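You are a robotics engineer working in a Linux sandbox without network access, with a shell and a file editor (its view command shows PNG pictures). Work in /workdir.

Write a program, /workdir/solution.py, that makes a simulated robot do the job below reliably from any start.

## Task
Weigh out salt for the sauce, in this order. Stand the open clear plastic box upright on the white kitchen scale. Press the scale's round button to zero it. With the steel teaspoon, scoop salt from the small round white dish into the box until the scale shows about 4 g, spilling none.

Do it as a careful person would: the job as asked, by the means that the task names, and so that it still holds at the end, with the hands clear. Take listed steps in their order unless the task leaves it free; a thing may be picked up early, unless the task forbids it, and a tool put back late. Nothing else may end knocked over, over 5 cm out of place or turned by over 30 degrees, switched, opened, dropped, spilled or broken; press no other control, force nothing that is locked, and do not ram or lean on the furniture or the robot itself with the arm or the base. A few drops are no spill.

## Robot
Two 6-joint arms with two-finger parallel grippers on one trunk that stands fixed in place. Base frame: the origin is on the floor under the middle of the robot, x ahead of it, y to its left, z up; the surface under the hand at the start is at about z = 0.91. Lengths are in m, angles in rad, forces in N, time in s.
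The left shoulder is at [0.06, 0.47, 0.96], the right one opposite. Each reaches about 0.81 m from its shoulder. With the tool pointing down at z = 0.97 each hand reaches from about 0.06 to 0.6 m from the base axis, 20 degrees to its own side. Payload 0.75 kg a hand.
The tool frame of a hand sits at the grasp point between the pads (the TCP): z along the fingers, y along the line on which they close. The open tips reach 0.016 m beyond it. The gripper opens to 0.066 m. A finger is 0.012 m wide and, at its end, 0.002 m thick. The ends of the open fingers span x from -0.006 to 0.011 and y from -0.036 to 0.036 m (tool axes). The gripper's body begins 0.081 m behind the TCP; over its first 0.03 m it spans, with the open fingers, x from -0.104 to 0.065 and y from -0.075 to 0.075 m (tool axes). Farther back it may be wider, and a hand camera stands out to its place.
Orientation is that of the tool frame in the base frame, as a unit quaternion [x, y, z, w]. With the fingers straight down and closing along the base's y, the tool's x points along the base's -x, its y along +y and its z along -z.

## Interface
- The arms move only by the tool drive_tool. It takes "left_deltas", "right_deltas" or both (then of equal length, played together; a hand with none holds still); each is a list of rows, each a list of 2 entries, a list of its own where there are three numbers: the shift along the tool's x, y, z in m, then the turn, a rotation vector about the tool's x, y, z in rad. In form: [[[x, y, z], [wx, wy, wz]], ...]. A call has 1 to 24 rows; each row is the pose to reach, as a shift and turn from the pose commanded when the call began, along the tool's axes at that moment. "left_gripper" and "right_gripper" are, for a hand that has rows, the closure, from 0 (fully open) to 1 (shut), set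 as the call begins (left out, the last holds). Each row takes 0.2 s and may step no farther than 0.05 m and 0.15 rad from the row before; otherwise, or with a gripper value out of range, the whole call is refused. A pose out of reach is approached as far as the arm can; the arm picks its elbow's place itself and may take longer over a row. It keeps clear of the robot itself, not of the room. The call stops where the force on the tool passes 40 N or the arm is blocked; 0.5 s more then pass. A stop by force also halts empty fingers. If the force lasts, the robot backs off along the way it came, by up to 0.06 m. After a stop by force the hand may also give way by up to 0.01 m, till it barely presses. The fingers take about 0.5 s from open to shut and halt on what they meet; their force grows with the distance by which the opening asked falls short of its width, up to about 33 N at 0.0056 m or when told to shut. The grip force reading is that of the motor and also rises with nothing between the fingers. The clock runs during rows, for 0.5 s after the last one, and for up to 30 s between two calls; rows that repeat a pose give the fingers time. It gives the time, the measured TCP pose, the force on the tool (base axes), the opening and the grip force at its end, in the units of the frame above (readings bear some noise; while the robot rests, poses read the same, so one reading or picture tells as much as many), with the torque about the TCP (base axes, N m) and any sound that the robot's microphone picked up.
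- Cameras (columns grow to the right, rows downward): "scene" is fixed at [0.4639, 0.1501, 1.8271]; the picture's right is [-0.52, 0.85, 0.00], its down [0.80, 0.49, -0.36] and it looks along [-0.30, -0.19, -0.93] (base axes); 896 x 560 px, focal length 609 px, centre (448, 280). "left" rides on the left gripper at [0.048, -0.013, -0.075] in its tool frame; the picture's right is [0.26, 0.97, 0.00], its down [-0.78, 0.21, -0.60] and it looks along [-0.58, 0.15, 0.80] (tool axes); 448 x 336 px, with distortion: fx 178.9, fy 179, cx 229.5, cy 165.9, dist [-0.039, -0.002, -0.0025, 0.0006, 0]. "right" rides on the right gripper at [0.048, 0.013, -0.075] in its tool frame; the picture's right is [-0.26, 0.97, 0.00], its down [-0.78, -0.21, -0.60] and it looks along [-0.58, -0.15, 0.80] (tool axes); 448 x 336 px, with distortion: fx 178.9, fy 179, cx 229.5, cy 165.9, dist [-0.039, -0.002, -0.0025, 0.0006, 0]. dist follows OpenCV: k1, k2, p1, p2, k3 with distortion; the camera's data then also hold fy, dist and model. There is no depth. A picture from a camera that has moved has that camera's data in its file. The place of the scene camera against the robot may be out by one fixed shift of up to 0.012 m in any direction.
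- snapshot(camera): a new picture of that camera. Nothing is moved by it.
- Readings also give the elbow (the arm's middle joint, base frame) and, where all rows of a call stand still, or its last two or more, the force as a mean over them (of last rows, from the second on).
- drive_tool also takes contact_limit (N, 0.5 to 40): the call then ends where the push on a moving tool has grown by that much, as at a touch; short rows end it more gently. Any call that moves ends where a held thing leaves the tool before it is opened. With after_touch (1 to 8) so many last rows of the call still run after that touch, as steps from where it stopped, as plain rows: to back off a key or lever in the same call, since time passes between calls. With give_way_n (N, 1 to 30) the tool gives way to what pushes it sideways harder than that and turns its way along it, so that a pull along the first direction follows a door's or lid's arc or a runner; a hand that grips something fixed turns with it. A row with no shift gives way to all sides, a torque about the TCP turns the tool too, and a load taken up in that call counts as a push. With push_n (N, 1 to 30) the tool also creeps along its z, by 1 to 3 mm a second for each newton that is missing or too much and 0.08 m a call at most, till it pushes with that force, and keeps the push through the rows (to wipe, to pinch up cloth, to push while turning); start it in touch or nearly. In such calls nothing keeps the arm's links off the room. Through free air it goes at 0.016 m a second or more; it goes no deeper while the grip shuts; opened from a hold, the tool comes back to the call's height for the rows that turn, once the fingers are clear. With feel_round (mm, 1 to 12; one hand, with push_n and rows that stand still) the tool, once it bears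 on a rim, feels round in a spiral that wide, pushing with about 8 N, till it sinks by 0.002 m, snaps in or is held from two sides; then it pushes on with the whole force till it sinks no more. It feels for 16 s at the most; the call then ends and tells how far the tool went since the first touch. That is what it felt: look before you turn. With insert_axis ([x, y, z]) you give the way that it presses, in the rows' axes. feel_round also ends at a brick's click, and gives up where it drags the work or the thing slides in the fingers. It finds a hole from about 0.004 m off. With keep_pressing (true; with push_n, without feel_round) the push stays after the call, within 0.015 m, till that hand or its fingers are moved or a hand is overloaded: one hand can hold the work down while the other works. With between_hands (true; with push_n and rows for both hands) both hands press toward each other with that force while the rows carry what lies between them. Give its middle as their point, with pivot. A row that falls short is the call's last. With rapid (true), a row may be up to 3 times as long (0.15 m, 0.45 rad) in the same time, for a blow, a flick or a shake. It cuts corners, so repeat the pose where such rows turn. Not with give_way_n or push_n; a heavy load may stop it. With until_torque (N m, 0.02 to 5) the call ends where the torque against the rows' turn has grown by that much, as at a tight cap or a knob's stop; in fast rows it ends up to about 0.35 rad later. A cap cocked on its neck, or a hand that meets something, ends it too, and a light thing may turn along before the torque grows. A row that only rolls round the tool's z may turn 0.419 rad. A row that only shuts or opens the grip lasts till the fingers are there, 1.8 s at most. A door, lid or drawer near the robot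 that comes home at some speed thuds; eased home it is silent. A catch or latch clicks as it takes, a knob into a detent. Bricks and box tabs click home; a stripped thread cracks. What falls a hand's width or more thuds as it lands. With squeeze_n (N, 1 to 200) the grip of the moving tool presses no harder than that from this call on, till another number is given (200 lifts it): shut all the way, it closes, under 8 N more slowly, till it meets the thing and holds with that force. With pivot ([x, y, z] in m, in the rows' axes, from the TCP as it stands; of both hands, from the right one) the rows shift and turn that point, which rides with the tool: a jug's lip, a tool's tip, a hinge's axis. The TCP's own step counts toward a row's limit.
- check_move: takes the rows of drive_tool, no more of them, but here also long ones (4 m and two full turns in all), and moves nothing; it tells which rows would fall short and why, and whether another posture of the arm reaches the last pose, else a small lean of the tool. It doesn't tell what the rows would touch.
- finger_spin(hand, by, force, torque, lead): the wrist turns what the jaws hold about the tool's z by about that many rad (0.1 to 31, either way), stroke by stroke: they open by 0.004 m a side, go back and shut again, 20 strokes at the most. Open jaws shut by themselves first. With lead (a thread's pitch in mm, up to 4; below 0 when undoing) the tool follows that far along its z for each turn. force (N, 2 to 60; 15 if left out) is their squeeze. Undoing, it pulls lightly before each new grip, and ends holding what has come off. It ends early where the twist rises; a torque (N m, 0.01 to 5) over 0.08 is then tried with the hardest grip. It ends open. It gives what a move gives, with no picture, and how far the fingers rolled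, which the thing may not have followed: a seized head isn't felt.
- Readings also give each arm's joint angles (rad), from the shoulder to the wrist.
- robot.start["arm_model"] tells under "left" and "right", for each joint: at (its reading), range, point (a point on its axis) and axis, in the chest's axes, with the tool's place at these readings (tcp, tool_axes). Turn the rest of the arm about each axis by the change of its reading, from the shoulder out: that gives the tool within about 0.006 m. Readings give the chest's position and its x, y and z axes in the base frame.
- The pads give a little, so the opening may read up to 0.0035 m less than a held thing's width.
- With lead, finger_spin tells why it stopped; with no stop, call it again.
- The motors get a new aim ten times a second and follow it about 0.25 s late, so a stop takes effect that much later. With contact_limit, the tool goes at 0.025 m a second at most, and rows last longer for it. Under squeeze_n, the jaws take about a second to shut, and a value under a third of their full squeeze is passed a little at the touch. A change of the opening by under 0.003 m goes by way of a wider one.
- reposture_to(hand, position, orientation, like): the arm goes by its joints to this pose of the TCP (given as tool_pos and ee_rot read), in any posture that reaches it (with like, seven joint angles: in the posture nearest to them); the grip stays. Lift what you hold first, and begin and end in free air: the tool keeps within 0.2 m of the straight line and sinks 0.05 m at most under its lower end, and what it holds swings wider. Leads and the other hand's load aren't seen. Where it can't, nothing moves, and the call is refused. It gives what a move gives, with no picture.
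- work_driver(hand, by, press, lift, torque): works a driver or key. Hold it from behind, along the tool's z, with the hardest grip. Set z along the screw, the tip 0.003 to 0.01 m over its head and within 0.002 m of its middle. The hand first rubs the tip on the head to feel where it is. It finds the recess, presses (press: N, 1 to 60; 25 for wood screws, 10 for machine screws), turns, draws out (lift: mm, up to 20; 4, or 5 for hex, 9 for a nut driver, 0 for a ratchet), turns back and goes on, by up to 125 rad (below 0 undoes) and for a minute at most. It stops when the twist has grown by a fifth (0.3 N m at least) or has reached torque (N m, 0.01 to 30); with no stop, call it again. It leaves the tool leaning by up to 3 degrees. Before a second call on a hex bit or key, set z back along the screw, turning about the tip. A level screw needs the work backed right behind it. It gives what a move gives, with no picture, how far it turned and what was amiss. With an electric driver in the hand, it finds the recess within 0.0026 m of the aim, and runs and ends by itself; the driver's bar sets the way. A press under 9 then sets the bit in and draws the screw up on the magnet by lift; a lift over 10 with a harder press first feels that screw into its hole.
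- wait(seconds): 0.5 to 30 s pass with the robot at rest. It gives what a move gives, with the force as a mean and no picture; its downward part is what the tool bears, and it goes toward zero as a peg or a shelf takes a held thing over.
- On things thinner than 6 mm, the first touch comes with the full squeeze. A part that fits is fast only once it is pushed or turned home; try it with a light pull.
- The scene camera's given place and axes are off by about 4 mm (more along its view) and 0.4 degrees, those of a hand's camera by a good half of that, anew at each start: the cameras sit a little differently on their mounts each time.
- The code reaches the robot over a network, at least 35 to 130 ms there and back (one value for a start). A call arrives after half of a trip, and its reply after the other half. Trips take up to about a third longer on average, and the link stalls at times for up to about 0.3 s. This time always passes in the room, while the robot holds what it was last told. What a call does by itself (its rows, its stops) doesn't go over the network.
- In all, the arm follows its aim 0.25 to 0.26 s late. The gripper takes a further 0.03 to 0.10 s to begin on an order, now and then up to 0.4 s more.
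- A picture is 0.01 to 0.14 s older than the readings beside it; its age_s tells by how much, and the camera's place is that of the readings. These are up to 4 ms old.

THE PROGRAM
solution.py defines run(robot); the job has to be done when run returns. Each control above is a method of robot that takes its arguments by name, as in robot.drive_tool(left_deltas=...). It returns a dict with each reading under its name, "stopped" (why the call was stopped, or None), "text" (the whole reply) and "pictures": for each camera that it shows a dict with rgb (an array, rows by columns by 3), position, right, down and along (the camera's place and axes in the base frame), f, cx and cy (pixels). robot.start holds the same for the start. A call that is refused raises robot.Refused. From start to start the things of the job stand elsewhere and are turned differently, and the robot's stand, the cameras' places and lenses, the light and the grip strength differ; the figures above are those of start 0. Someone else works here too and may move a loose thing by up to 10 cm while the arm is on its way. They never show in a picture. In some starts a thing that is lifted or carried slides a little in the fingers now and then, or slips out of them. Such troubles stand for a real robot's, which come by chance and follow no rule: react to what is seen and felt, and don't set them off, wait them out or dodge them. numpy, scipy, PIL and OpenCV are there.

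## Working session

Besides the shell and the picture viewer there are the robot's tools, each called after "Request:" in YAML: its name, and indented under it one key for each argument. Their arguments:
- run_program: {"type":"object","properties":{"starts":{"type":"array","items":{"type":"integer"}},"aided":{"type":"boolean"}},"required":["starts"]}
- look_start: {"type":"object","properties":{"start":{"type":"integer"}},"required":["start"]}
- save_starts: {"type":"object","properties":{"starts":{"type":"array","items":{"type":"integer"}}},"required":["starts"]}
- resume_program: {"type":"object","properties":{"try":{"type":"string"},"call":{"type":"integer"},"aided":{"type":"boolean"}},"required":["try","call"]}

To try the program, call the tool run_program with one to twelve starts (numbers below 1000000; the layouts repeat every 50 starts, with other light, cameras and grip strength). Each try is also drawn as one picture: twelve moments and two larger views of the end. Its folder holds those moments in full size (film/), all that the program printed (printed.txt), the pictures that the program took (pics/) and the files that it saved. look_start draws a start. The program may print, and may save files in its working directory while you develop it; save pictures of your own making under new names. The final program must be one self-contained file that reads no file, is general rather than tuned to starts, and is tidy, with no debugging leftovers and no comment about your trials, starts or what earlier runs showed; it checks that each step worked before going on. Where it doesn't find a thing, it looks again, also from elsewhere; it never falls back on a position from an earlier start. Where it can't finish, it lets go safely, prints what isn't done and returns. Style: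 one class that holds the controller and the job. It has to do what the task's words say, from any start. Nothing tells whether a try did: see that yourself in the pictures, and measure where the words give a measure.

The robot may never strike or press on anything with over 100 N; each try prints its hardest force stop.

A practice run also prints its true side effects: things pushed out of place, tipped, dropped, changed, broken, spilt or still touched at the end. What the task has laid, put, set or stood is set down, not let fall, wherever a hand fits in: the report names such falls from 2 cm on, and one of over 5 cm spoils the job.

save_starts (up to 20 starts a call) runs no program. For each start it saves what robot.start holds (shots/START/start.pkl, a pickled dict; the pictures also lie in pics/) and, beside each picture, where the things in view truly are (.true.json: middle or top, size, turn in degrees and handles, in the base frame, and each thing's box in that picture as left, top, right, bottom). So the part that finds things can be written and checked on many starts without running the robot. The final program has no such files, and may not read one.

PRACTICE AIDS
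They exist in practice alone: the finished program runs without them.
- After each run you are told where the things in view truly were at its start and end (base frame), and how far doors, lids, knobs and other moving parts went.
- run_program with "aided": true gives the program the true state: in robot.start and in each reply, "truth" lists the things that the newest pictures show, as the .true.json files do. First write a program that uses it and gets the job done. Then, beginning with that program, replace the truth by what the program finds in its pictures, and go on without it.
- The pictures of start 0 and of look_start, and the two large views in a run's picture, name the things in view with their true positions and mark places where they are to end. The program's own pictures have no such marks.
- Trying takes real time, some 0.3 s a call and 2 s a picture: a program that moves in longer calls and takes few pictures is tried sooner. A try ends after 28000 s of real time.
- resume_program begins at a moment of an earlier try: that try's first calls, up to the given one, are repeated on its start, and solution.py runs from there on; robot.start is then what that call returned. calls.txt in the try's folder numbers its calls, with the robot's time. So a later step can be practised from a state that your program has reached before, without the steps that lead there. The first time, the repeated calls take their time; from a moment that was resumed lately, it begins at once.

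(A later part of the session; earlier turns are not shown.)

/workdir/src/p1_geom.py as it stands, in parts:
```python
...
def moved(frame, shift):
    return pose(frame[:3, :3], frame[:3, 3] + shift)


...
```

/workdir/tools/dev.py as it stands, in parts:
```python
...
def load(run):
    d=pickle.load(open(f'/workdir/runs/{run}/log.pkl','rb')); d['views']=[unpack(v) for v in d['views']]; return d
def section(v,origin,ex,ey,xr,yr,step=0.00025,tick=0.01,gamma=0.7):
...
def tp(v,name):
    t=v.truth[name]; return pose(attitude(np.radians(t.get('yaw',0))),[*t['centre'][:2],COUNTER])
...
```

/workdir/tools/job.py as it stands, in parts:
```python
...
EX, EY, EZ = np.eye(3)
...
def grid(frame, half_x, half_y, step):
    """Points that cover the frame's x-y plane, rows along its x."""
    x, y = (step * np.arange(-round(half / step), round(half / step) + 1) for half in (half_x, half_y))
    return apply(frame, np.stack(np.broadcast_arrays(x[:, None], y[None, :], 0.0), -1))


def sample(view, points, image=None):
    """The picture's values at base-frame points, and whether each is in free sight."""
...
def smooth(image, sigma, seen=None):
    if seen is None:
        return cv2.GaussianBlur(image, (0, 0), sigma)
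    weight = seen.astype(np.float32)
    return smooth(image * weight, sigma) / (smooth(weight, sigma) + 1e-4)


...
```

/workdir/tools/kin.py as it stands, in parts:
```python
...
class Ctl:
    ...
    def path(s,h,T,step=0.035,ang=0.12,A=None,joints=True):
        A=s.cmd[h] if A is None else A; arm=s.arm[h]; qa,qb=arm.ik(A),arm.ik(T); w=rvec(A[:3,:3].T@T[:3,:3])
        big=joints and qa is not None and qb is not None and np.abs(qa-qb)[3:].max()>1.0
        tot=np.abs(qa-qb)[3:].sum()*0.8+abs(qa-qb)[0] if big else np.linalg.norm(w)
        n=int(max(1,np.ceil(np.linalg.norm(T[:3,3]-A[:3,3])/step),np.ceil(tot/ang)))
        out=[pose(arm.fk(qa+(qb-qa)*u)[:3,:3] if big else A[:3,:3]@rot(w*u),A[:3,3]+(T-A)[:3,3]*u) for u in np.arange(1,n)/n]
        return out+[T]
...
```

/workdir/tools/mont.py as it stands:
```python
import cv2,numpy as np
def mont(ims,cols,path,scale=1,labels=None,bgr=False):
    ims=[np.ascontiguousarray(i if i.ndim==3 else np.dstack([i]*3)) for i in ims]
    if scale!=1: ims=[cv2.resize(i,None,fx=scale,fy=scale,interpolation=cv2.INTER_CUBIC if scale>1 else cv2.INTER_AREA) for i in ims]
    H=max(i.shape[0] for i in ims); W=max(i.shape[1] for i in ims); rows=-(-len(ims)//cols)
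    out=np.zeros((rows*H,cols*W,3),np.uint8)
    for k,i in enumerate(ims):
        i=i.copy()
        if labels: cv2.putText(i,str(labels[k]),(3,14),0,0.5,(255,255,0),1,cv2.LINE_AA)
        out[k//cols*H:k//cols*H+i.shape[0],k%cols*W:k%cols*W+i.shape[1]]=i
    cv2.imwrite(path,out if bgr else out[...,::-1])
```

```bash
cd /workdir && cat src/p5_ctl.py src/p6_plan.py tools/dev.py tools/build.sh tools/dry.py tools/show.py
```

```text
class SaltWeigher:
    """The controller of both arms and the job."""

    def __init__(self, robot):
        self.robot = robot
        self.reply = robot.start
        self.scene = None
        self.scene_errors = np.zeros(6)
        self.calibrated = False
        self.places = {}
        self.arms = {hand: self.make_arm(hand) for hand in HANDS}

    # ---------------------------------------------------------------- arms

    def make_arm(self, hand):
        model = self.reply["arm_model"][hand]
        chest = np.array(self.reply["chest position"])
        read = self.read_pose(hand)
        return Record(
            at=np.array(model["at"])[JOINTS], range=np.array(model["range"])[JOINTS],
            point=np.array(model["point"])[JOINTS] + chest, axis=unit(np.array(model["axis"])[JOINTS]),
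            home=pose(nearest_rotation(np.transpose(model["tool_axes"])), model["tcp"] + chest),
            mount=inv(read) @ make_view(self.reply["pictures"][hand]).given,
            command=read, lag=FRICTION_LAG.copy(), errors=np.zeros(len(ARM_SPREAD)), matches=[])

    def read_pose(self, hand):
        turn = Rotation.from_quat(self.reply[hand + "_ee_rot"]).as_matrix()
        return pose(turn, self.reply[hand + "_tool_pos"])

    def joints(self, hand):
        joints = inverse(self.arms[hand], self.read_pose(hand))
        return np.array(self.reply[hand + "_joint angles"])[JOINTS] if joints is None else joints

    def tool(self, hand):
        return true_tool(self.arms[hand], self.joints(hand))

    def opening(self, hand):
        return self.reply[hand + "_finger_gap"]

    def send(self, hand, commands, opening=None, **options):
        """Play commanded poses, filling in rows where a step would be too long."""
        arm, rows, last = self.arms[hand], [], self.arms[hand].command
        for command in commands:
            distance, angle = gap_between(last, command)
            parts = int(max(distance / 0.048, angle / 0.145)) + 1
            rows += [blend(last, command, (k + 1) / parts) for k in range(parts)]
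            last = command
        if opening is not None:
            options[hand + "_gripper"] = float(np.clip(1 - opening / FULL_OPENING, 0, 1))
        for first in range(0, len(rows), 24):
            part = rows[first:first + 24]
            steps = [inv(arm.command) @ row for row in part]
            options[hand + "_deltas"] = [[s[:3, 3].tolist(), rotvec(s[:3, :3]).tolist()] for s in steps]
            self.reply = self.robot.drive_tool(**options)
            if self.reply["stopped"]:
                arm.command = self.read_pose(hand)
                raise Setback(f"the {hand} arm was stopped: {self.reply['stopped']}")
            arm.command = part[-1]

    def follow_joints(self, hand, path, free=True, **options):
        """Go through joint readings, leading each joint by the lag that friction gives it."""
        arm = self.arms[hand]
        reached, way, commands = self.joints(hand), np.zeros(6), []
        for joints in path:
            moving = np.abs(joints - reached) > 0.002
            way = np.where(moving, np.sign(joints - reached), way)
            reached = np.where(moving, joints, reached)
            lag = np.where(way > 0, arm.lag[0], np.where(way < 0, arm.lag[1], arm.lag.mean(0)))
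            commands.append(forward(arm, joints - lag))
        self.send(hand, commands + [commands[-1], forward(arm, path[-1] - arm.lag.mean(0))], **options)
        if free:
            miss = np.clip(self.joints(hand) - path[-1], -0.01, 0.01)
            arm.lag += 0.5 * miss * [way > 0, way < 0]
            arm.lag[1] = np.maximum(arm.lag[1], arm.lag[0])

    def follow(self, hand, frames, **options):
        path = [joints_for(self.arms[hand], frame, margin=-0.05) for frame in frames]
        if any(joints is None for joints in path):
            raise Setback(f"a pose is out of the {hand} arm's reach")
        self.follow_joints(hand, path, **options)

    def glide(self, hand, *goals, speed=0.1, spin=0.4, **options):
        """Move the tool along straight lines, easing in and out of each."""
        frames, start = [], self.tool(hand)
        for goal in goals:
            frames += [blend(start, goal, share) for share in eased(*gap_between(start, goal), speed, spin)]
            start = goal
        self.follow(hand, frames, **options)

    def settle(self, hand, goal, tolerance=0.0012, tries=3):
        for _ in range(tries):
            distance, angle = gap_between(self.tool(hand), goal)
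            if distance < tolerance and angle < 0.012:
                return
            self.follow(hand, [goal])

    def travel(self, hand, goal, height=TRAVEL_HEIGHT, **options):
        """Go up, across in joint space so that the wrist unwinds, and down to the goal."""
        arm, start = self.arms[hand], self.tool(hand)
        ends = [self.raised(hand, frame, height) for frame in (start, goal)]
        first, last = (joints_for(arm, frame, margin=-0.05) for frame in ends)
        if first is None or last is None or joints_for(arm, goal, margin=-0.05) is None:
            raise Setback(f"a pose is out of the {hand} arm's reach")
        path = [self.joints(hand)]
        for joints in (first, last, joints_for(arm, goal, margin=-0.05)):
            count = int(np.abs((joints - path[-1]) * [1.5, 1.5, 1.5, 1, 1, 1]).max() / 0.1) + 1
            path += list(np.linspace(path[-1], joints, count + 1)[1:])
        self.follow_joints(hand, path[1:], **options)

    def raised(self, hand, frame, height):
        """The pose lifted to the height, drawn toward the shoulder as far as reach demands."""
        arm = self.arms[hand]
        inward = unit((arm.point[1] - frame[:3, 3]) * [1, 1, 0])
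        for back in np.arange(0, 0.16, 0.01):
            lifted = moved(frame, EZ * max(0.0, height - frame[2, 3]) + inward * back)
            if joints_for(arm, lifted, margin=0.0) is not None:
                return lifted
        return frame

    def grip(self, hand, opening, rows=4, **options):
        self.send(hand, [self.arms[hand].command] * rows, opening=opening, **options)

    # ------------------------------------------------------------- looking

    def look(self, camera):
        """A new picture with the camera's true pose."""
        view = make_view(self.robot.snapshot(camera=camera)["pictures"][camera])
        view.camera = camera
        if camera == "scene":
            view.frame = view.given @ small_pose(self.scene_errors)
            return view
        arm = self.arms[camera]
        view.joints = inverse(arm, view.given @ inv(arm.mount))
        view.frame = true_camera(arm, view.joints)
        view.free = finger_mask(view, true_tool(arm, view.joints), self.opening(camera))
        view.located = self.locate(view)
        return view

    def locate(self, view):
        """Refine a hand picture's pose on the counter's texture and keep the matches."""
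        arm = self.arms[view.camera]
        if self.calibrated:
            stages = [(4, np.repeat([0.001, 0.003], 3))]
        else:
            stages = [(search, np.repeat([0.02, 0.1], 3)) for search in (40, 8, 3)]
        for search, spread in stages:
            found = match_counter(view, self.scene, search)
            if found is None:
                view.frame = true_camera(arm, view.joints)
                return False
            view.frame = fit_camera(view, *found, spread)
        chosen = np.linspace(0, len(found[0]) - 1, min(50, len(found[0]))).astype(int)
        rays = lens_rays(self.scene, project(self.scene, found[1][chosen]))
        lens = Record(lens=view.lens, dist=view.dist)
        arm.matches.append(Record(lens=lens, joints=view.joints, pixels=found[0][chosen], rays=rays))
        if self.calibrated:
            del arm.matches[KEPT_FIRST:-KEPT_LAST]
            self.calibrate([view.camera])
        return True

    def calibrate(self, hands):
        """Fit the arms' errors to the kept matches, and at first the scene camera's too."""
        arms = [self.arms[hand] for hand in hands]
        spread = np.concatenate([ARM_SPREAD] * len(arms) + [SCENE_SPREAD] * (not self.calibrated))
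        guess = np.concatenate([arm.errors for arm in arms] + [self.scene_errors] * (not self.calibrated))

        def unpack(scaled):
            *errors, rest = np.split(scaled * spread, len(ARM_SPREAD) * np.arange(1, len(arms) + 1))
            return errors, rest if len(rest) else self.scene_errors

        def misfit(scaled):
            errors, scene_errors = unpack(scaled)
            scene = self.scene.given @ small_pose(scene_errors)
            parts = [scaled]
            for arm, error in zip(arms, errors):
                for match in arm.matches:
                    pixels = project(match.lens, on_plane(scene, match.rays, COUNTER),
                                     true_camera(arm, match.joints, error))
                    parts.append((pixels - match.pixels).ravel() / 1.2)
            return np.concatenate(parts)

        fitted = least_squares(misfit, guess / spread, loss="soft_l1", f_scale=1.5,
                               max_nfev=3 if self.calibrated else 30).x
        errors, self.scene_errors = unpack(fitted)
        for arm, error in zip(arms, errors):
            arm.errors = error
        self.scene.frame = self.scene.given @ small_pose(self.scene_errors)

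    def park(self, hand):
        shoulder = self.arms[hand].point[1]
        place = [shoulder[0] + 0.2, shoulder[1] * 1.08, 1.17]
        self.travel(hand, pose(tool_down(0.0), place))

    def survey(self):
        """Look the counter over with all cameras and calibrate the arms on the way."""
        for hand in HANDS:
            self.park(hand)
        self.scene = self.look("scene")
        views = []
        for hand in HANDS:
            arm = self.arms[hand]
            side = np.sign(arm.point[1, 1])
            for x, y, z, yaw, lean, roll in SURVEY_POSES:
                self.travel(hand, pose(tool_down(side * yaw, lean, side * roll), [x, side * y, z]))
                views.append(self.look(hand))
            self.park(hand)
        if any(len(arm.matches) < 3 for arm in self.arms.values()):
            raise Setback("the hand cameras don't recognise the counter")
        self.calibrate(HANDS)
        self.calibrated = True
        for view in views:
            view.frame = true_camera(self.arms[view.camera], view.joints)
        return views

    # ------------------------------------------------------------ planning

    def clearance(self, points, ignore=(), hollow=()):
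        """The least distance from the points to the things on the counter."""
        least = 1.0
        for name, frame in self.places.items():
            if name not in ignore:
                shape, local = SHAPES[name], apply(inv(frame), points)
                side = outline_distance(local, shape)
                if name in hollow:
                    side = np.maximum(side, -side - shape.wall)
                least = min(least, np.maximum(side, local[:, 2] - shape.height).min())
        return least

    def room(self, hand, frame, opening, handled=()):
        """How comfortable a tool pose is, 1 at best and below 0 where it can't be taken."""
        joints = joints_for(self.arms[hand], frame)
        if joints is None:
            return -1.0
        body = apply(frame, HAND_BODY)
        clear = min(self.clearance(body), body[:, 2].min() - COUNTER,
                    self.clearance(apply(frame, finger_points(opening)), ignore=handled))
        return min(1.0, (joint_room(self.arms[hand], joints) - 0.05) / 0.3, (clear - 0.004) / 0.014)

    def box_grasps(self):
        """Tool poses, in the box's frame, that pinch a wall, each with its cost."""
        shape = SHAPES["box"]
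        spots = [([along, shape.half_y - 0.004], 0.0, abs(along) * 8) for along in (0, -0.03, 0.03)]
        spots.append(([shape.half_x - 0.004, 0.0], -np.pi / 2, 0.6))
        for half_turn in (0.0, np.pi):
            for spot, wall, cost in spots:
                for facing in (0.0, np.pi):
                    for lean in (0.0, 0.25, 0.5, -0.25):
                        axes = rot(EZ * wall) @ rot(-EX * 0.05) @ tool_down(facing, lean)
                        grasp = pose(axes, [*spot, shape.height - 0.021] - axes @ FINGER_END)
                        yield pose(rot(EZ * half_turn)) @ grasp, cost + 0.3 * abs(lean)

    def plan_box(self):
        """The best grasp on the box together with the box's pose on the pan."""
        best, arm = None, self.arms["right"]
        for grasp, cost in self.box_grasps():
            take = self.places["box"] @ grasp
            room = min(self.room("right", frame, BOX_OPENING, ["box"]) for frame in (take, moved(take, EZ * 0.05)))
            for turn in (np.pi / 2, -np.pi / 2) if room > 0 else ():
                goal = self.places["scale"] @ pose(rot(EZ * turn), PAN)
                ends = [joints_for(arm, moved(frame, EZ * 0.04)) for frame in (take, goal @ grasp)]
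                if ends[0] is None or ends[1] is None:
                    continue
                swing = wrap(heading(goal) - heading(self.places["box"]))
                wrist = ends[1] - ends[0]
                if abs(wrist[5]) > abs(swing) + 1.6:
                    continue
                worth = min(room, (joint_room(arm, ends[1]) - 0.05) / 0.3) - cost - 0.15 * abs(swing)
                if best is None or worth > best[0]:
                    best = worth, grasp, goal
        if best is None:
            raise Setback("no grasp on the box reaches the scale")
        return best[1:]

    @staticmethod
    def spoon_grasp(lean, along=SPOON_HOLD):
        """The tool's pose in the spoon's frame, the fingers' heel just on the counter."""
        axes = tool_down(0.0, lean)
        return pose(axes, [along, 0.0, 0.0] - axes @ (FINGER_HEEL if lean else FINGER_END))

"""development helpers: logging proxy, checkpoints"""
import pickle, numpy as np, copy, os
import job as J
from job import *
class Proxy:
    def __init__(s,robot,n0=0):
        s._r=robot; s.start=robot.start; s.Refused=robot.Refused; s.n=n0; s.log=[]; s.truth={}; s._t(robot.start)
    def _t(s,r):
        for t in r.get('truth') or []: s.truth[t['name']]=t
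    def __getattr__(s,name):
        f=getattr(s._r,name)
        def g(**k):
            s.n+=1; r=f(**k); s._t(r)
            s.log.append((s.n,name,{a:b for a,b in k.items() if 'deltas' not in a},{a:b for a,b in r.items() if a not in('pictures','text')}))
            return r
        return g
def pack(v):
    v=copy.copy(v); v.rgb=v.rgb.astype(np.uint8); v.free=(v.free>0.5)
    for k in list(vars(v)):
        if k not in('rgb','free') and isinstance(getattr(v,k),np.ndarray) and getattr(v,k).size>5000: delattr(v,k)
    return v
def unpack(v):
    v=copy.copy(v); v.rgb=v.rgb.astype(np.float32); v.free=v.free.astype(np.float32); return v
class Dev(J.SaltWeigher):
    def __init__(s,robot,ck=None):
        if ck is None:
            super().__init__(Proxy(robot))
        else:
            n,truth,d=pickle.load(open(ck,'rb')); s.__dict__.update(d); s.robot=Proxy(robot,n); s.robot.truth={**truth,**s.robot.truth}
        s.views=[]; s.tag=''
    def look(s,camera):
        v=super().look(camera); p=pack(v); p.tag=s.tag; p.n=s.robot.n; p.truth=copy.deepcopy(s.robot.truth)
        p.tools={h:s.tool(h) for h in HANDS}; p.gaps={h:s.opening(h) for h in HANDS}; p.live=v; s.views.append(p); return v
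    def ck(s,name):
        pickle.dump((s.robot.n,s.robot.truth,{k:v for k,v in s.__dict__.items() if k not in('robot','views')}),open(f'ck_{name}.pkl','wb')); print('ck',name,s.robot.n)
    def save(s):
        for p in s.views:
            if hasattr(p,'live'): p.frame=p.live.frame; del p.live
        pickle.dump(dict(views=s.views,log=s.robot.log,arms=s.arms,scene_errors=s.scene_errors),open('log.pkl','wb'))
    def T(s,name):
        t=s.robot.truth[name]; return pose(attitude(np.radians(t.get('yaw',0))),[*t['centre'][:2],COUNTER])
def load(run):
    d=pickle.load(open(f'/workdir/runs/{run}/log.pkl','rb')); d['views']=[unpack(v) for v in d['views']]; return d
def section(v,origin,ex,ey,xr,yr,step=0.00025,tick=0.01,gamma=0.7):
    "metric picture of a plane; ex to the right, ey up"
    x=np.arange(xr[0],xr[1],step); y=np.arange(yr[1],yr[0],-step)
    P=np.asarray(origin)+x[None,:,None]*np.asarray(ex)+y[:,None,None]*np.asarray(ey)
    im=cv2.remap(v.rgb,project(v,P).astype(np.float32),None,cv2.INTER_CUBIC)
    im=(255*(im.clip(0,255)/255)**gamma).astype(np.uint8)
    if tick:
        for a in np.arange(np.ceil(xr[0]/tick),xr[1]/tick):
            for b in np.arange(np.ceil(yr[0]/tick),yr[1]/tick):
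                cv2.circle(im,(int(round((a*tick-xr[0])/step)),int(round((yr[1]-b*tick)/step))),2 if a==0 or b==0 else 1,(255,0,0) if a==0 or b==0 else (0,255,0),-1)
    return im
def tp(v,name):
    t=v.truth[name]; return pose(attitude(np.radians(t.get('yaw',0))),[*t['centre'][:2],COUNTER])
def truth_places(j):
    return dict(box=j.T('food box'),scale=j.T('kitchen scale')@pose(rot(EZ*np.pi/2)),dish=j.T('salt dish'),spoon=j.T('teaspoon'))
def tr(j,n):
    t=j.robot.truth[n]; return (t.get('centre'),t.get('yaw'),t.get('tilt'),t.get('foot_top_z'))
def st(j,h): return 'gap %.4f f %.0f F %s'%(j.opening(h),j.reply[h+'_grasp_force'],j.reply[h+'_ft_force'])
#!/bin/bash
cd /workdir; cat src/p*.py > tools/job.py
import sys,pickle,os,runpy,copy; sys.path.insert(0,'/workdir/tools')
import dev
from dev import *
class Fake:
    class Refused(Exception): pass
    def __init__(s,i):
        s.start=pickle.load(open(f'/workdir/shots/{i}/start.pkl','rb')); s.j=None
        import json; th={}
        for c in ['scene','left','right']:
            for t in json.load(open(f'/workdir/shots/{i}/pics/000_{c}.true.json'))['things']: th.setdefault(t['name'],t)
        s.th=list(th.values())
    def rep(s):
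        r=dict(s.j.reply); r['stopped']=None; r['pictures']={}; r['truth']=[]; return r
    def drive_tool(s,**k):
        r=s.rep()
        for h in HANDS:
            if h+'_deltas' in k:
                a=s.j.arms[h]; last=np.eye(4)
                for d,w in k[h+'_deltas']:
                    T=pose(rot(w),d); g=gap_between(last,T); assert g[0]<=.05 and g[1]<=.15; last=T
                T=a.command@last; q=inverse(a,T)
                if q is not None: T=forward(a,q+a.lag.mean(0))
                r[h+'_tool_pos']=T[:3,3].tolist(); r[h+'_ee_rot']=Rotation.from_matrix(T[:3,:3]).as_quat().tolist()
                if h+'_gripper' in k: r[h+'_finger_gap']=max(.0065,.066*(1-k[h+'_gripper']))
        return r
    def wait(s,**k): return s.rep()
    def snapshot(s,camera):
        p=dict(s.start['pictures'][camera])
        if camera!='scene':
            T=s.j.read_pose(camera)@s.j.arms[camera].mount; p.update(position=T[:3,3],right=T[:3,0],down=T[:3,1],along=T[:3,2])
        return dict(pictures={camera:p},truth=[],text='')
f=Fake(int(sys.argv[1])); init=Dev.__init__
def init2(s,*a,**k): init(s,*a,**k); f.j=s; s.locate=lambda v:False; s.ck=lambda n:None; s.save=lambda:None
Dev.__init__=init2
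runpy.run_path('/workdir/solution.py')['run'](f)
import sys; sys.path.insert(0,'/workdir/tools')
from dev import *
from mont import *
d=load(sys.argv[1]); V=d['views']
sel=eval(sys.argv[2]) if len(sys.argv)>2 else range(len(V))
cols=int(sys.argv[3]) if len(sys.argv)>3 else 4
sc=float(sys.argv[4]) if len(sys.argv)>4 else 1
def g(v):
    im=(255*(v.rgb/255)**0.7).astype(np.uint8)
    return cv2.resize(im,(448,280),interpolation=cv2.INTER_AREA) if v.camera=='scene' else im
sel=[i for i in sel if i<len(V)]
mont([g(V[i]) for i in sel],cols,'/workdir/tmp/a.png',sc,labels=[f'{i} {V[i].camera} {V[i].tag}' for i in sel]); print(len(V))
```

View /workdir/tmp/a.png

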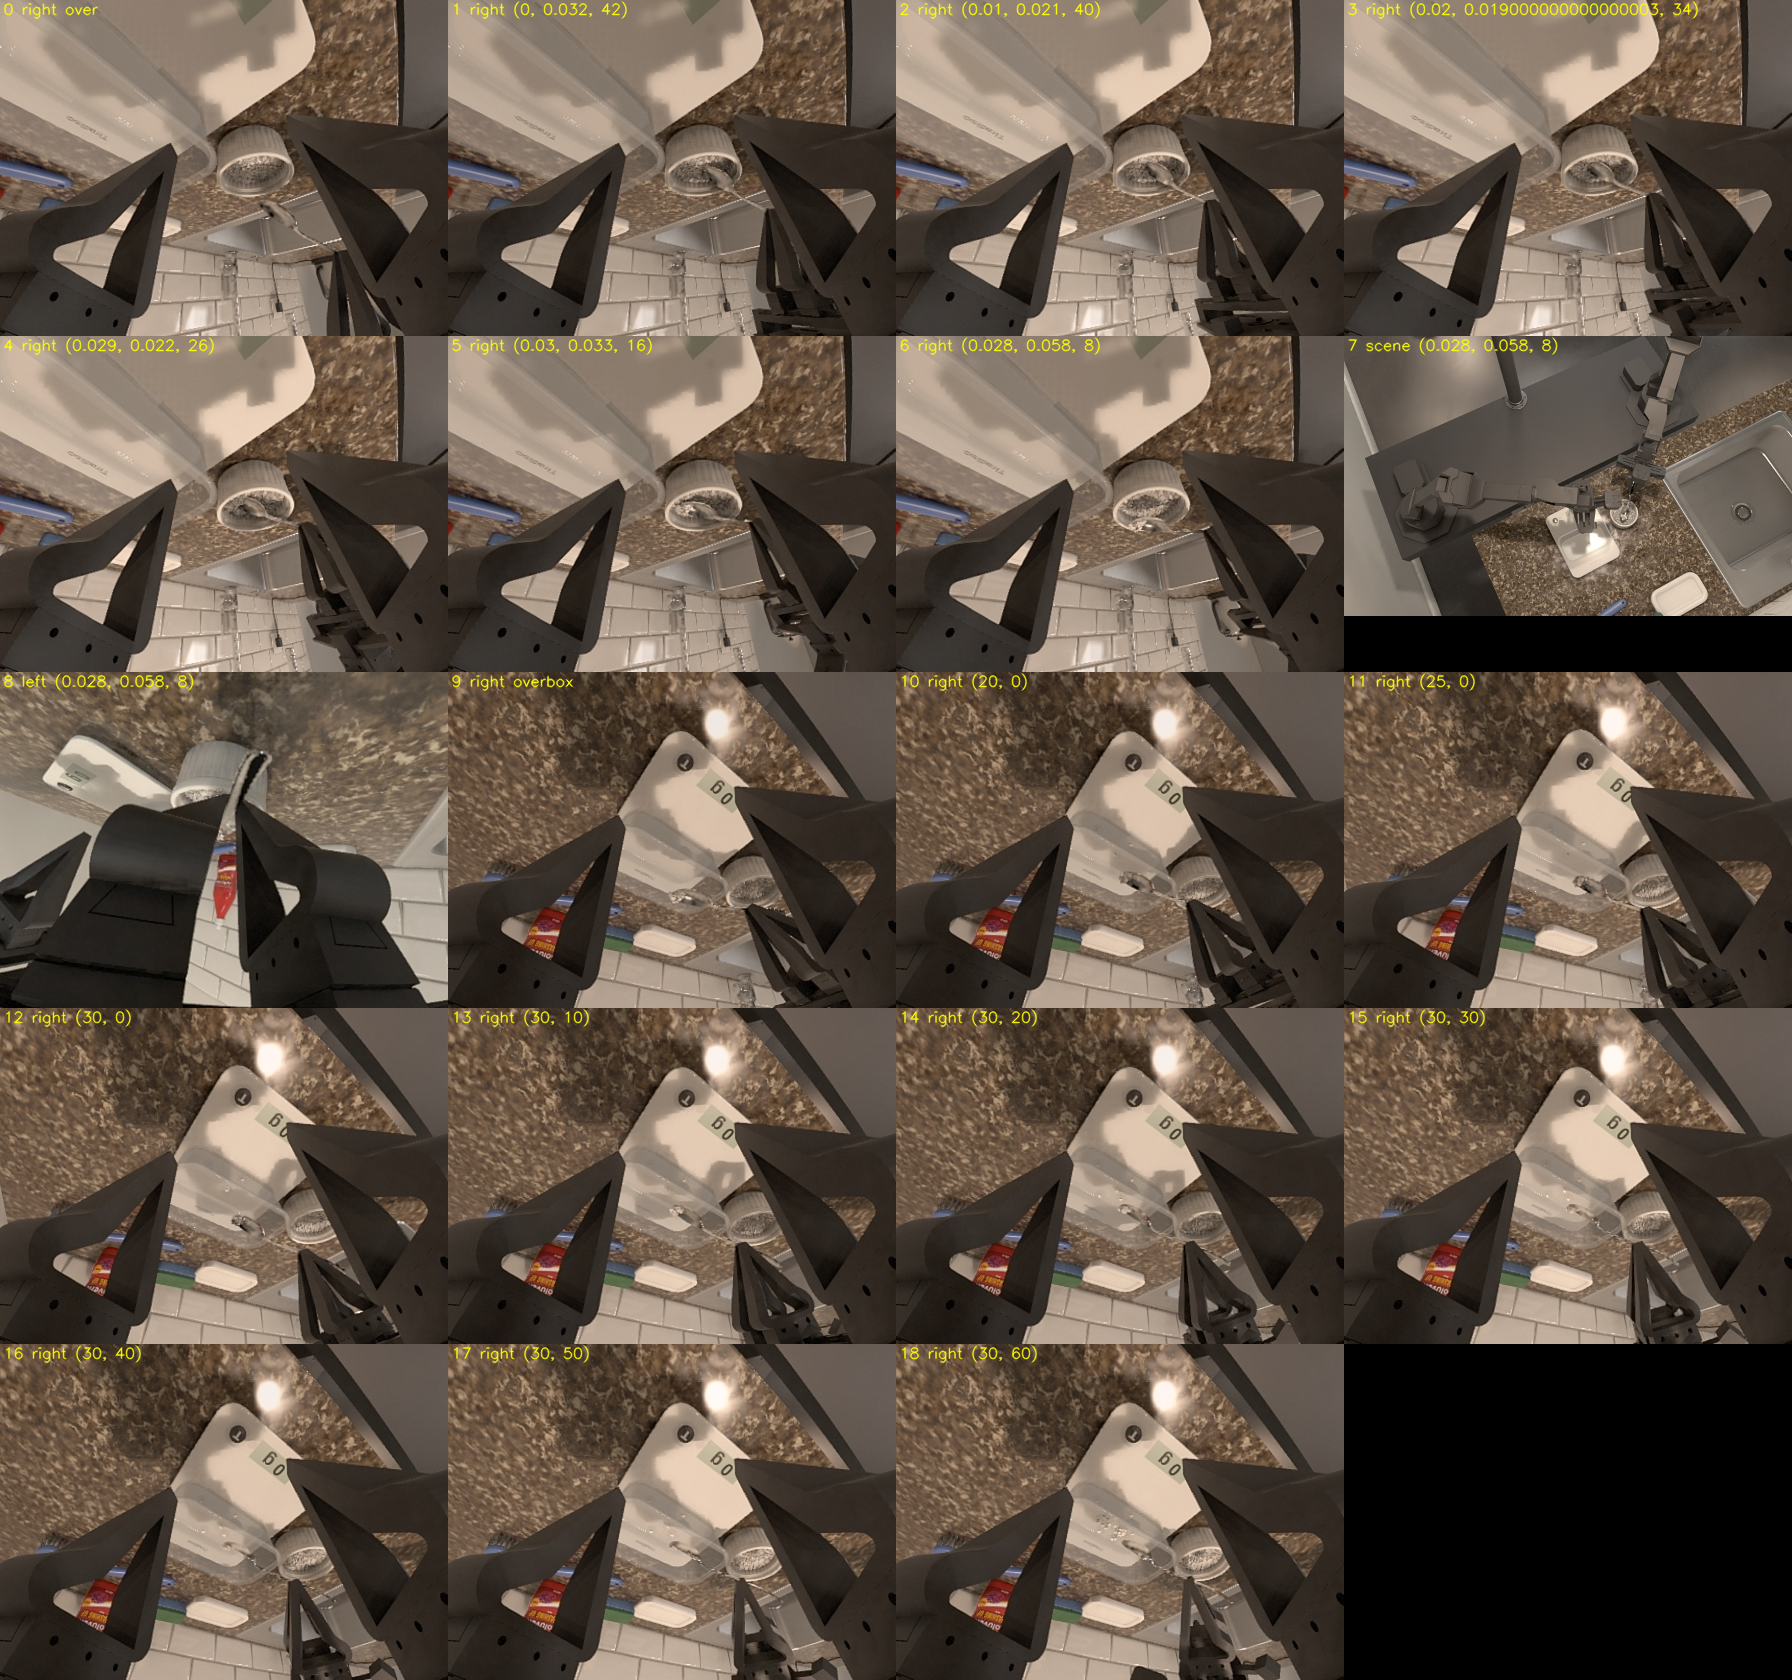

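```bash
cd /workdir && cat > tmp/z.py <<'E'
import sys; sys.path.insert(0,'/workdir/tools')
from dev import *
from mont import *
d=load('009_start34'); V=d['views']
ims=[]
def g(im): return (255*(im.clip(0,255)/255)**0.8).astype(np.uint8)
for i in range(1,7): ims.append(cv2.resize(g(V[i].rgb[120:220,205:325]),None,fx=4,fy=4,interpolation=cv2.INTER_CUBIC))
for i in [9,10,12,14,15,16,17,18]: ims.append(cv2.resize(g(V[i].rgb[150:250,170:290]),None,fx=4,fy=4,interpolation=cv2.INTER_CUBIC))
s=V[7].rgb; ims.append(cv2.resize(g(s[325:385,530:602]),(480,400),interpolation=cv2.INTER_CUBIC))
mont(ims,4,'/workdir/tmp/a.png',1)
E
python3 tmp/z.py; ls runs/009_start34 runs/009_start34/film; cat runs/009_start34/printed.txt | head -40
```

```text
runs/009_start34:
calls.txt
ck_overbox.pkl
ck_scooped.pkl
film
film.png
log.pkl
pics
printed.txt
solution.py

runs/009_start34/film:
00_180s.png
01_190s.png
02_190s.png
03_201s.png
04_209s.png
05_209s.png
06_222s.png
07_222s.png
08_235s.png
09_247s.png
10_247s.png
11_255s.png
(0, 0.032, 42) [-0.2 -0.5 -4.8] gap 0.0065 f 33 F [5.1, -5.0, 0.5] 43 8.8s 0
(0.01, 0.021, 40) [-0.1 -0.7 -1. ] gap 0.0065 f 33 F [-1.9, 0.6, -3.6] 41 14.4s 0
(0.02, 0.019000000000000003, 34) [ 0.5 -0.5  0.6] gap 0.0065 f 33 F [0.2, -0.9, -0.1] 34 19.3s 0
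(0.029, 0.022, 26) [-0.  -0.8  1.5] gap 0.0065 f 33 F [6.4, -5.5, 3.9] 26 21.7s 0
(0.03, 0.033, 16) [-0.8 -1.   2.1] gap 0.0065 f 33 F [-0.7, 3.1, -2.1] 16 18.2s 0
(0.028, 0.058, 8) [-0.9 -0.6  1.9] gap 0.0065 f 33 F [0.0, 0.6, -1.5] 8 6.0s 0
ck scooped 112
ck overbox 118
0.05 20 0 room 0.71 0.012
0.05 25 0 room 1.00 0.013
0.045 30 0 room 1.00 0.013
0.045 30 10 room 1.00 0.014
0.045 30 20 room 1.00 0.015
0.045 30 30 room 1.00 0.016
0.045 30 40 room 1.00 0.016
0.045 30 50 room 1.00 0.016
0.045 30 60 room 1.00 0.016
[('food box', {}), ('kitchen scale pan', {'top': [0.418, -0.03, 0.928]}), ('kitchen scale tare button', {'moves': 'slides', 'axis': [0.0, 0.0, -1.0], 'now': -0.0, 'shut_open': [0.0, 0.002]}), ('teaspoon', {}), ('salt dish', {}), ('kitchen scale', {}), ('top sink unit drawer', {'moves': 'slides', 'axis': [-1.0, 0.0, 0.0], 'now': 0.0, 'shut_open': [0.0, 0.475]}), ('dish brush', {}), ('tap spout', {'moves': 'turns', 'axis': [0.0, 0.0, 1.0], 'pivot': [0.778, 0.575, 1.002], 'now': 0.0, 'shut_open': [0.0, 60.0]}), ('lid', {}), ('sponge', {'corners': [[0.785, -0.009, 0.939], [0.77, 0.079, 0.939], [0.711, 0.069, 0.913], [0.726, -0.02, 0.939]], 'top_z': 0.943}), ('washing-up liquid', {}), ('tap lever', {'moves': 'turns', 'axis': [0.0, -1.0, 0.0], 'pivot': [0.778, 0.529, 0.962], 'now': 0.0, 'shut_open': [0.0, 40.0]})]
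```

View /workdir/tmp/a.png

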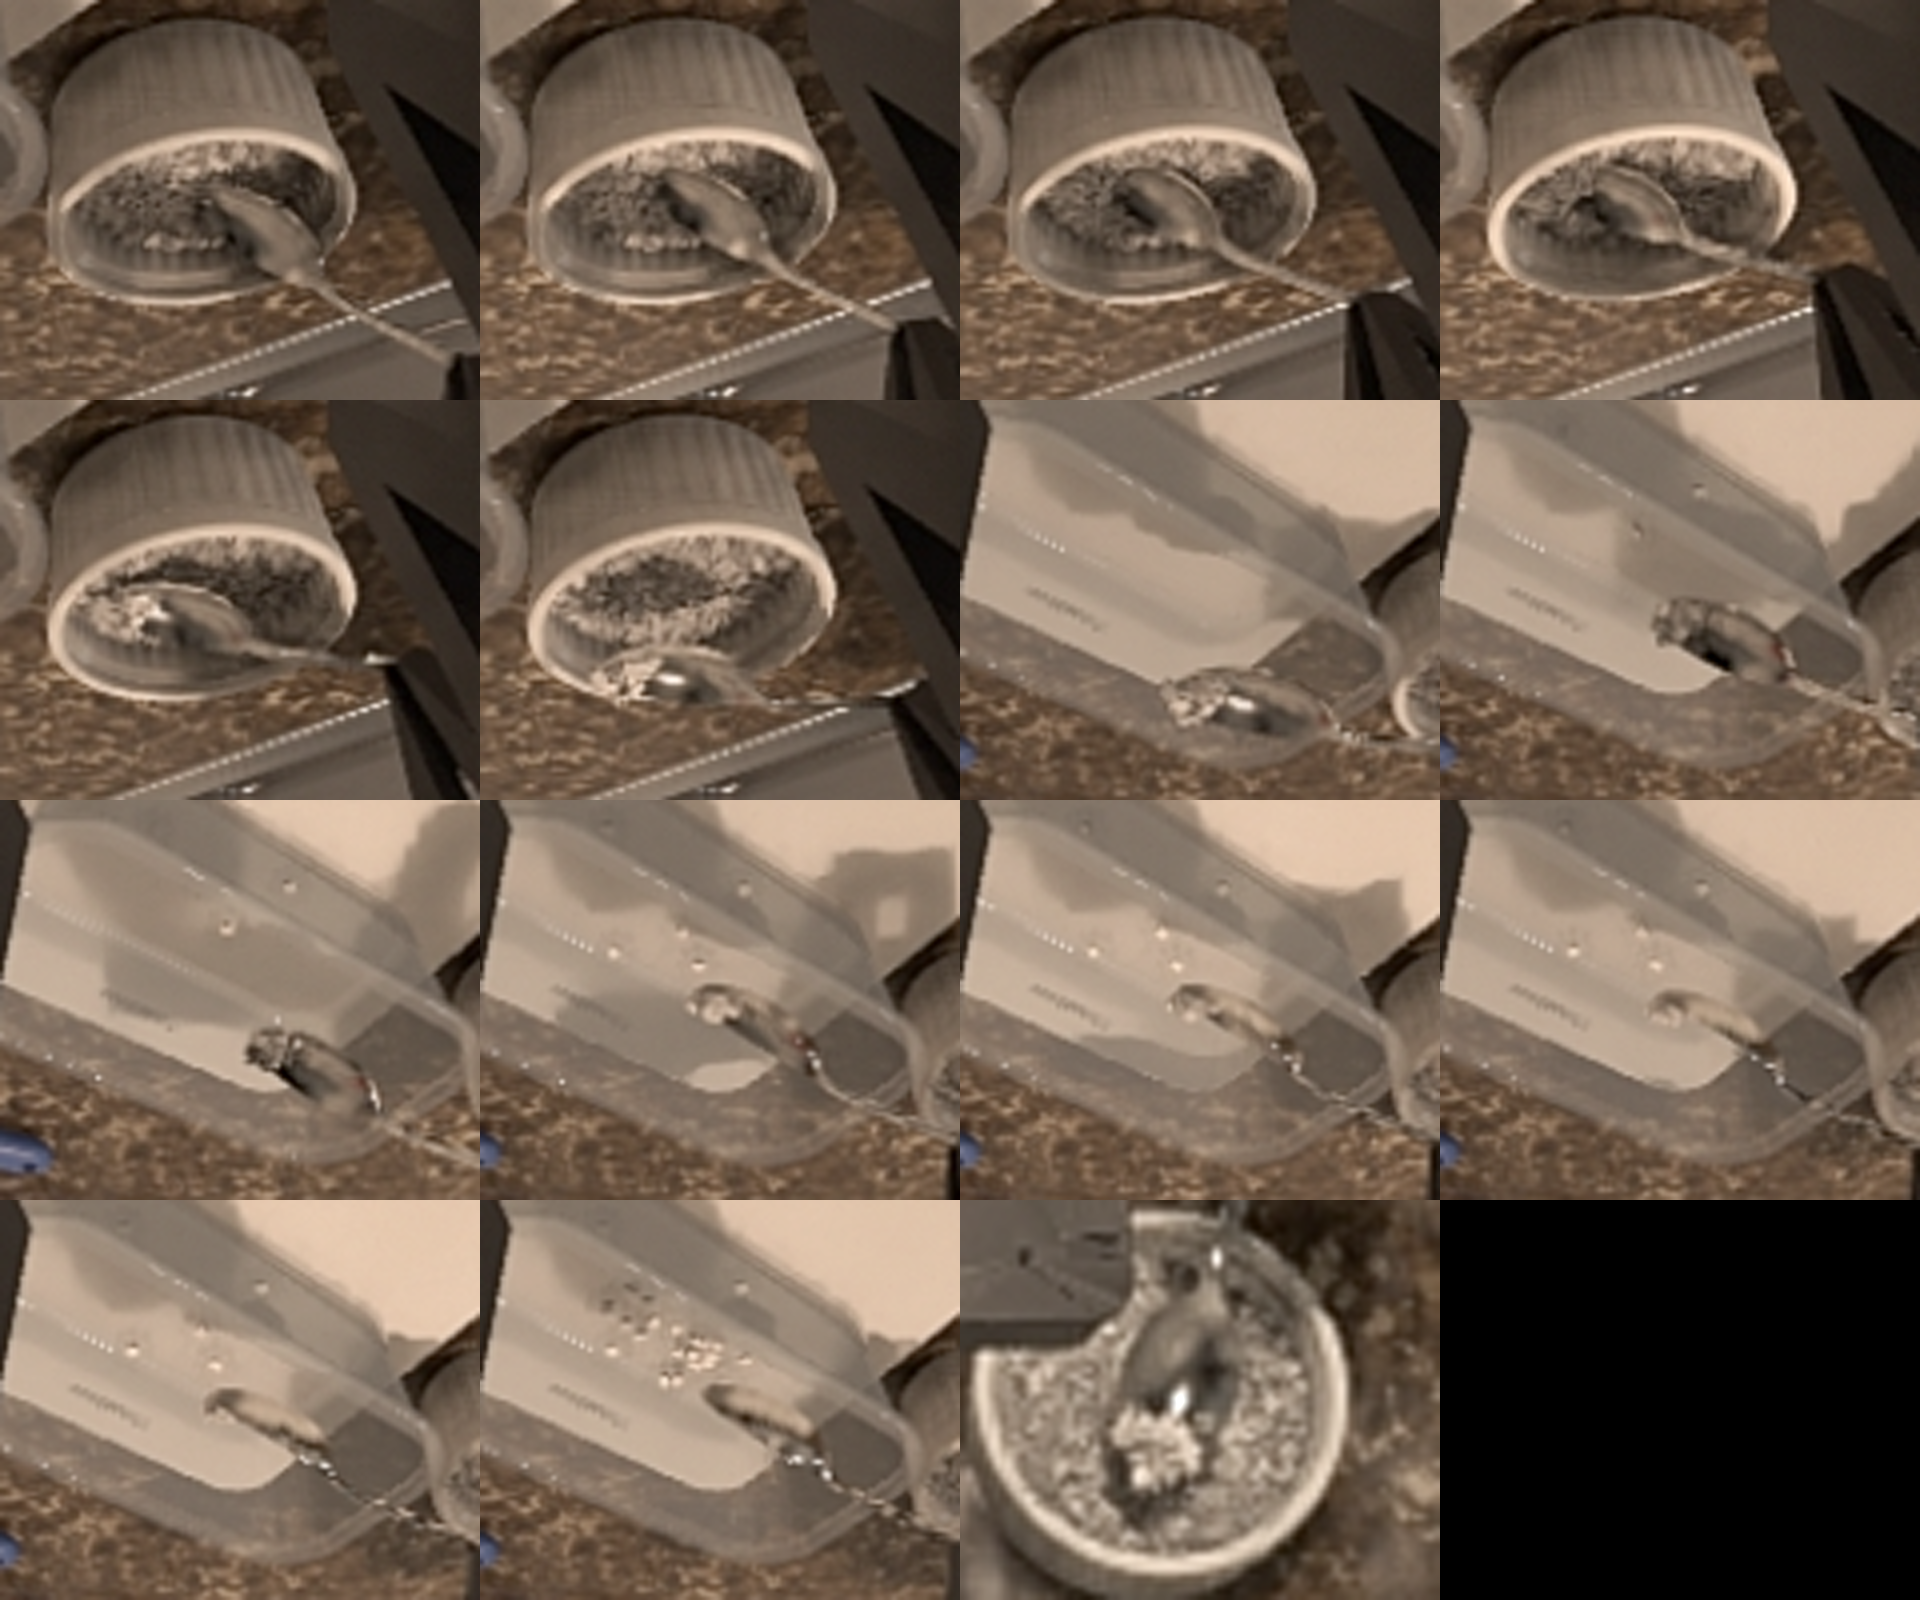

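```bash
cd /workdir && cat > tmp/z.py <<'E'
import sys; sys.path.insert(0,'/workdir/tools')
from dev import *
from mont import *
import itertools
ims=[]
for run in ['007_start34','006_start9']:
    d=load(run); V=d['views']
    D=[tp(v,'salt dish') for v in V if 'salt dish' in v.truth][0]
    print(run,D[:3,3],[(i,v.camera,v.tag,np.round(v.frame[:3,3]-D[:3,3],2).tolist()) for i,v in enumerate(V[:8])])
    U=[v for v in V[:7]]
    for v in U:
        ims.append(section(v,D[:3,3]+[0,0,.028],-EY,EX,(-.06,.06),(-.06,.06),step=.0005,tick=0))
    for z in np.arange(.012,.040,.002):
        P=grid(moved(D,EZ*z),.02,.02,.0007); S=[]
        for v in U[1:]:
            im,seen=sample(v,P); g=np.log(im.mean(2)+8); f=smooth(g,1)-smooth(g,4); S.append(f/f.std())
        c=[(a*b).mean() for a,b in itertools.combinations(S,2)]
        print('%.3f'%z,'%.2f %.2f'%(np.mean(c),np.max(c)),end=' | ')
    print()
mont(ims,7,'/workdir/tmp/a.png',1)
E
python3 tmp/z.py
```

```text
007_start34 [0.398 0.122 0.91 ] [(0, 'scene', 'survey', [0.17, -0.29, 1.26]), (1, 'left', 'survey', [-0.1, 0.1, 0.28]), (2, 'left', 'survey', [-0.1, 0.0, 0.25]), (3, 'left', 'survey', [0.03, 0.07, 0.25]), (4, 'left', 'survey', [0.01, 0.16, 0.25]), (5, 'left', 'survey', [0.03, 0.09, 0.26]), (6, 'left', 'survey', [-0.01, 0.12, 0.26]), (7, 'right', 'survey', [-0.1, -0.36, 0.28])]
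0.012 0.02 0.26 | 0.014 0.02 0.27 | 0.016 0.02 0.24 | 0.018 0.01 0.20 | 0.020 0.01 0.17 | 0.022 0.02 0.22 | 0.024 0.06 0.34 | 0.026 0.10 0.44 | 0.028 0.12 0.50 | 0.030 0.10 0.50 | 0.032 0.06 0.42 | 0.034 0.03 0.32 | 0.036 0.02 0.22 | 0.038 0.01 0.15 | 
006_start9 [0.49  0.124 0.91 ] [(0, 'scene', 'survey', [-0.12, 0.0, 0.98]), (1, 'left', 'survey', [-0.19, 0.1, 0.28]), (2, 'left', 'survey', [-0.19, -0.01, 0.25]), (3, 'left', 'survey', [-0.07, 0.07, 0.24]), (4, 'left', 'survey', [-0.08, 0.15, 0.25]), (5, 'left', 'survey', [-0.06, 0.08, 0.25]), (6, 'left', 'survey', [-0.11, 0.12, 0.26]), (7, 'right', 'survey', [-0.19, -0.35, 0.27])]
0.012 -0.03 0.07 | 0.014 -0.03 0.09 | 0.016 -0.02 0.10 | 0.018 -0.00 0.12 | 0.020 0.02 0.22 | 0.022 0.06 0.37 | 0.024 0.13 0.53 | 0.026 0.22 0.61 | 0.028 0.26 0.69 | 0.030 0.22 0.70 | 0.032 0.15 0.65 | 0.034 0.11 0.54 | 0.036 0.08 0.40 | 0.038 0.05 0.27 | 
```

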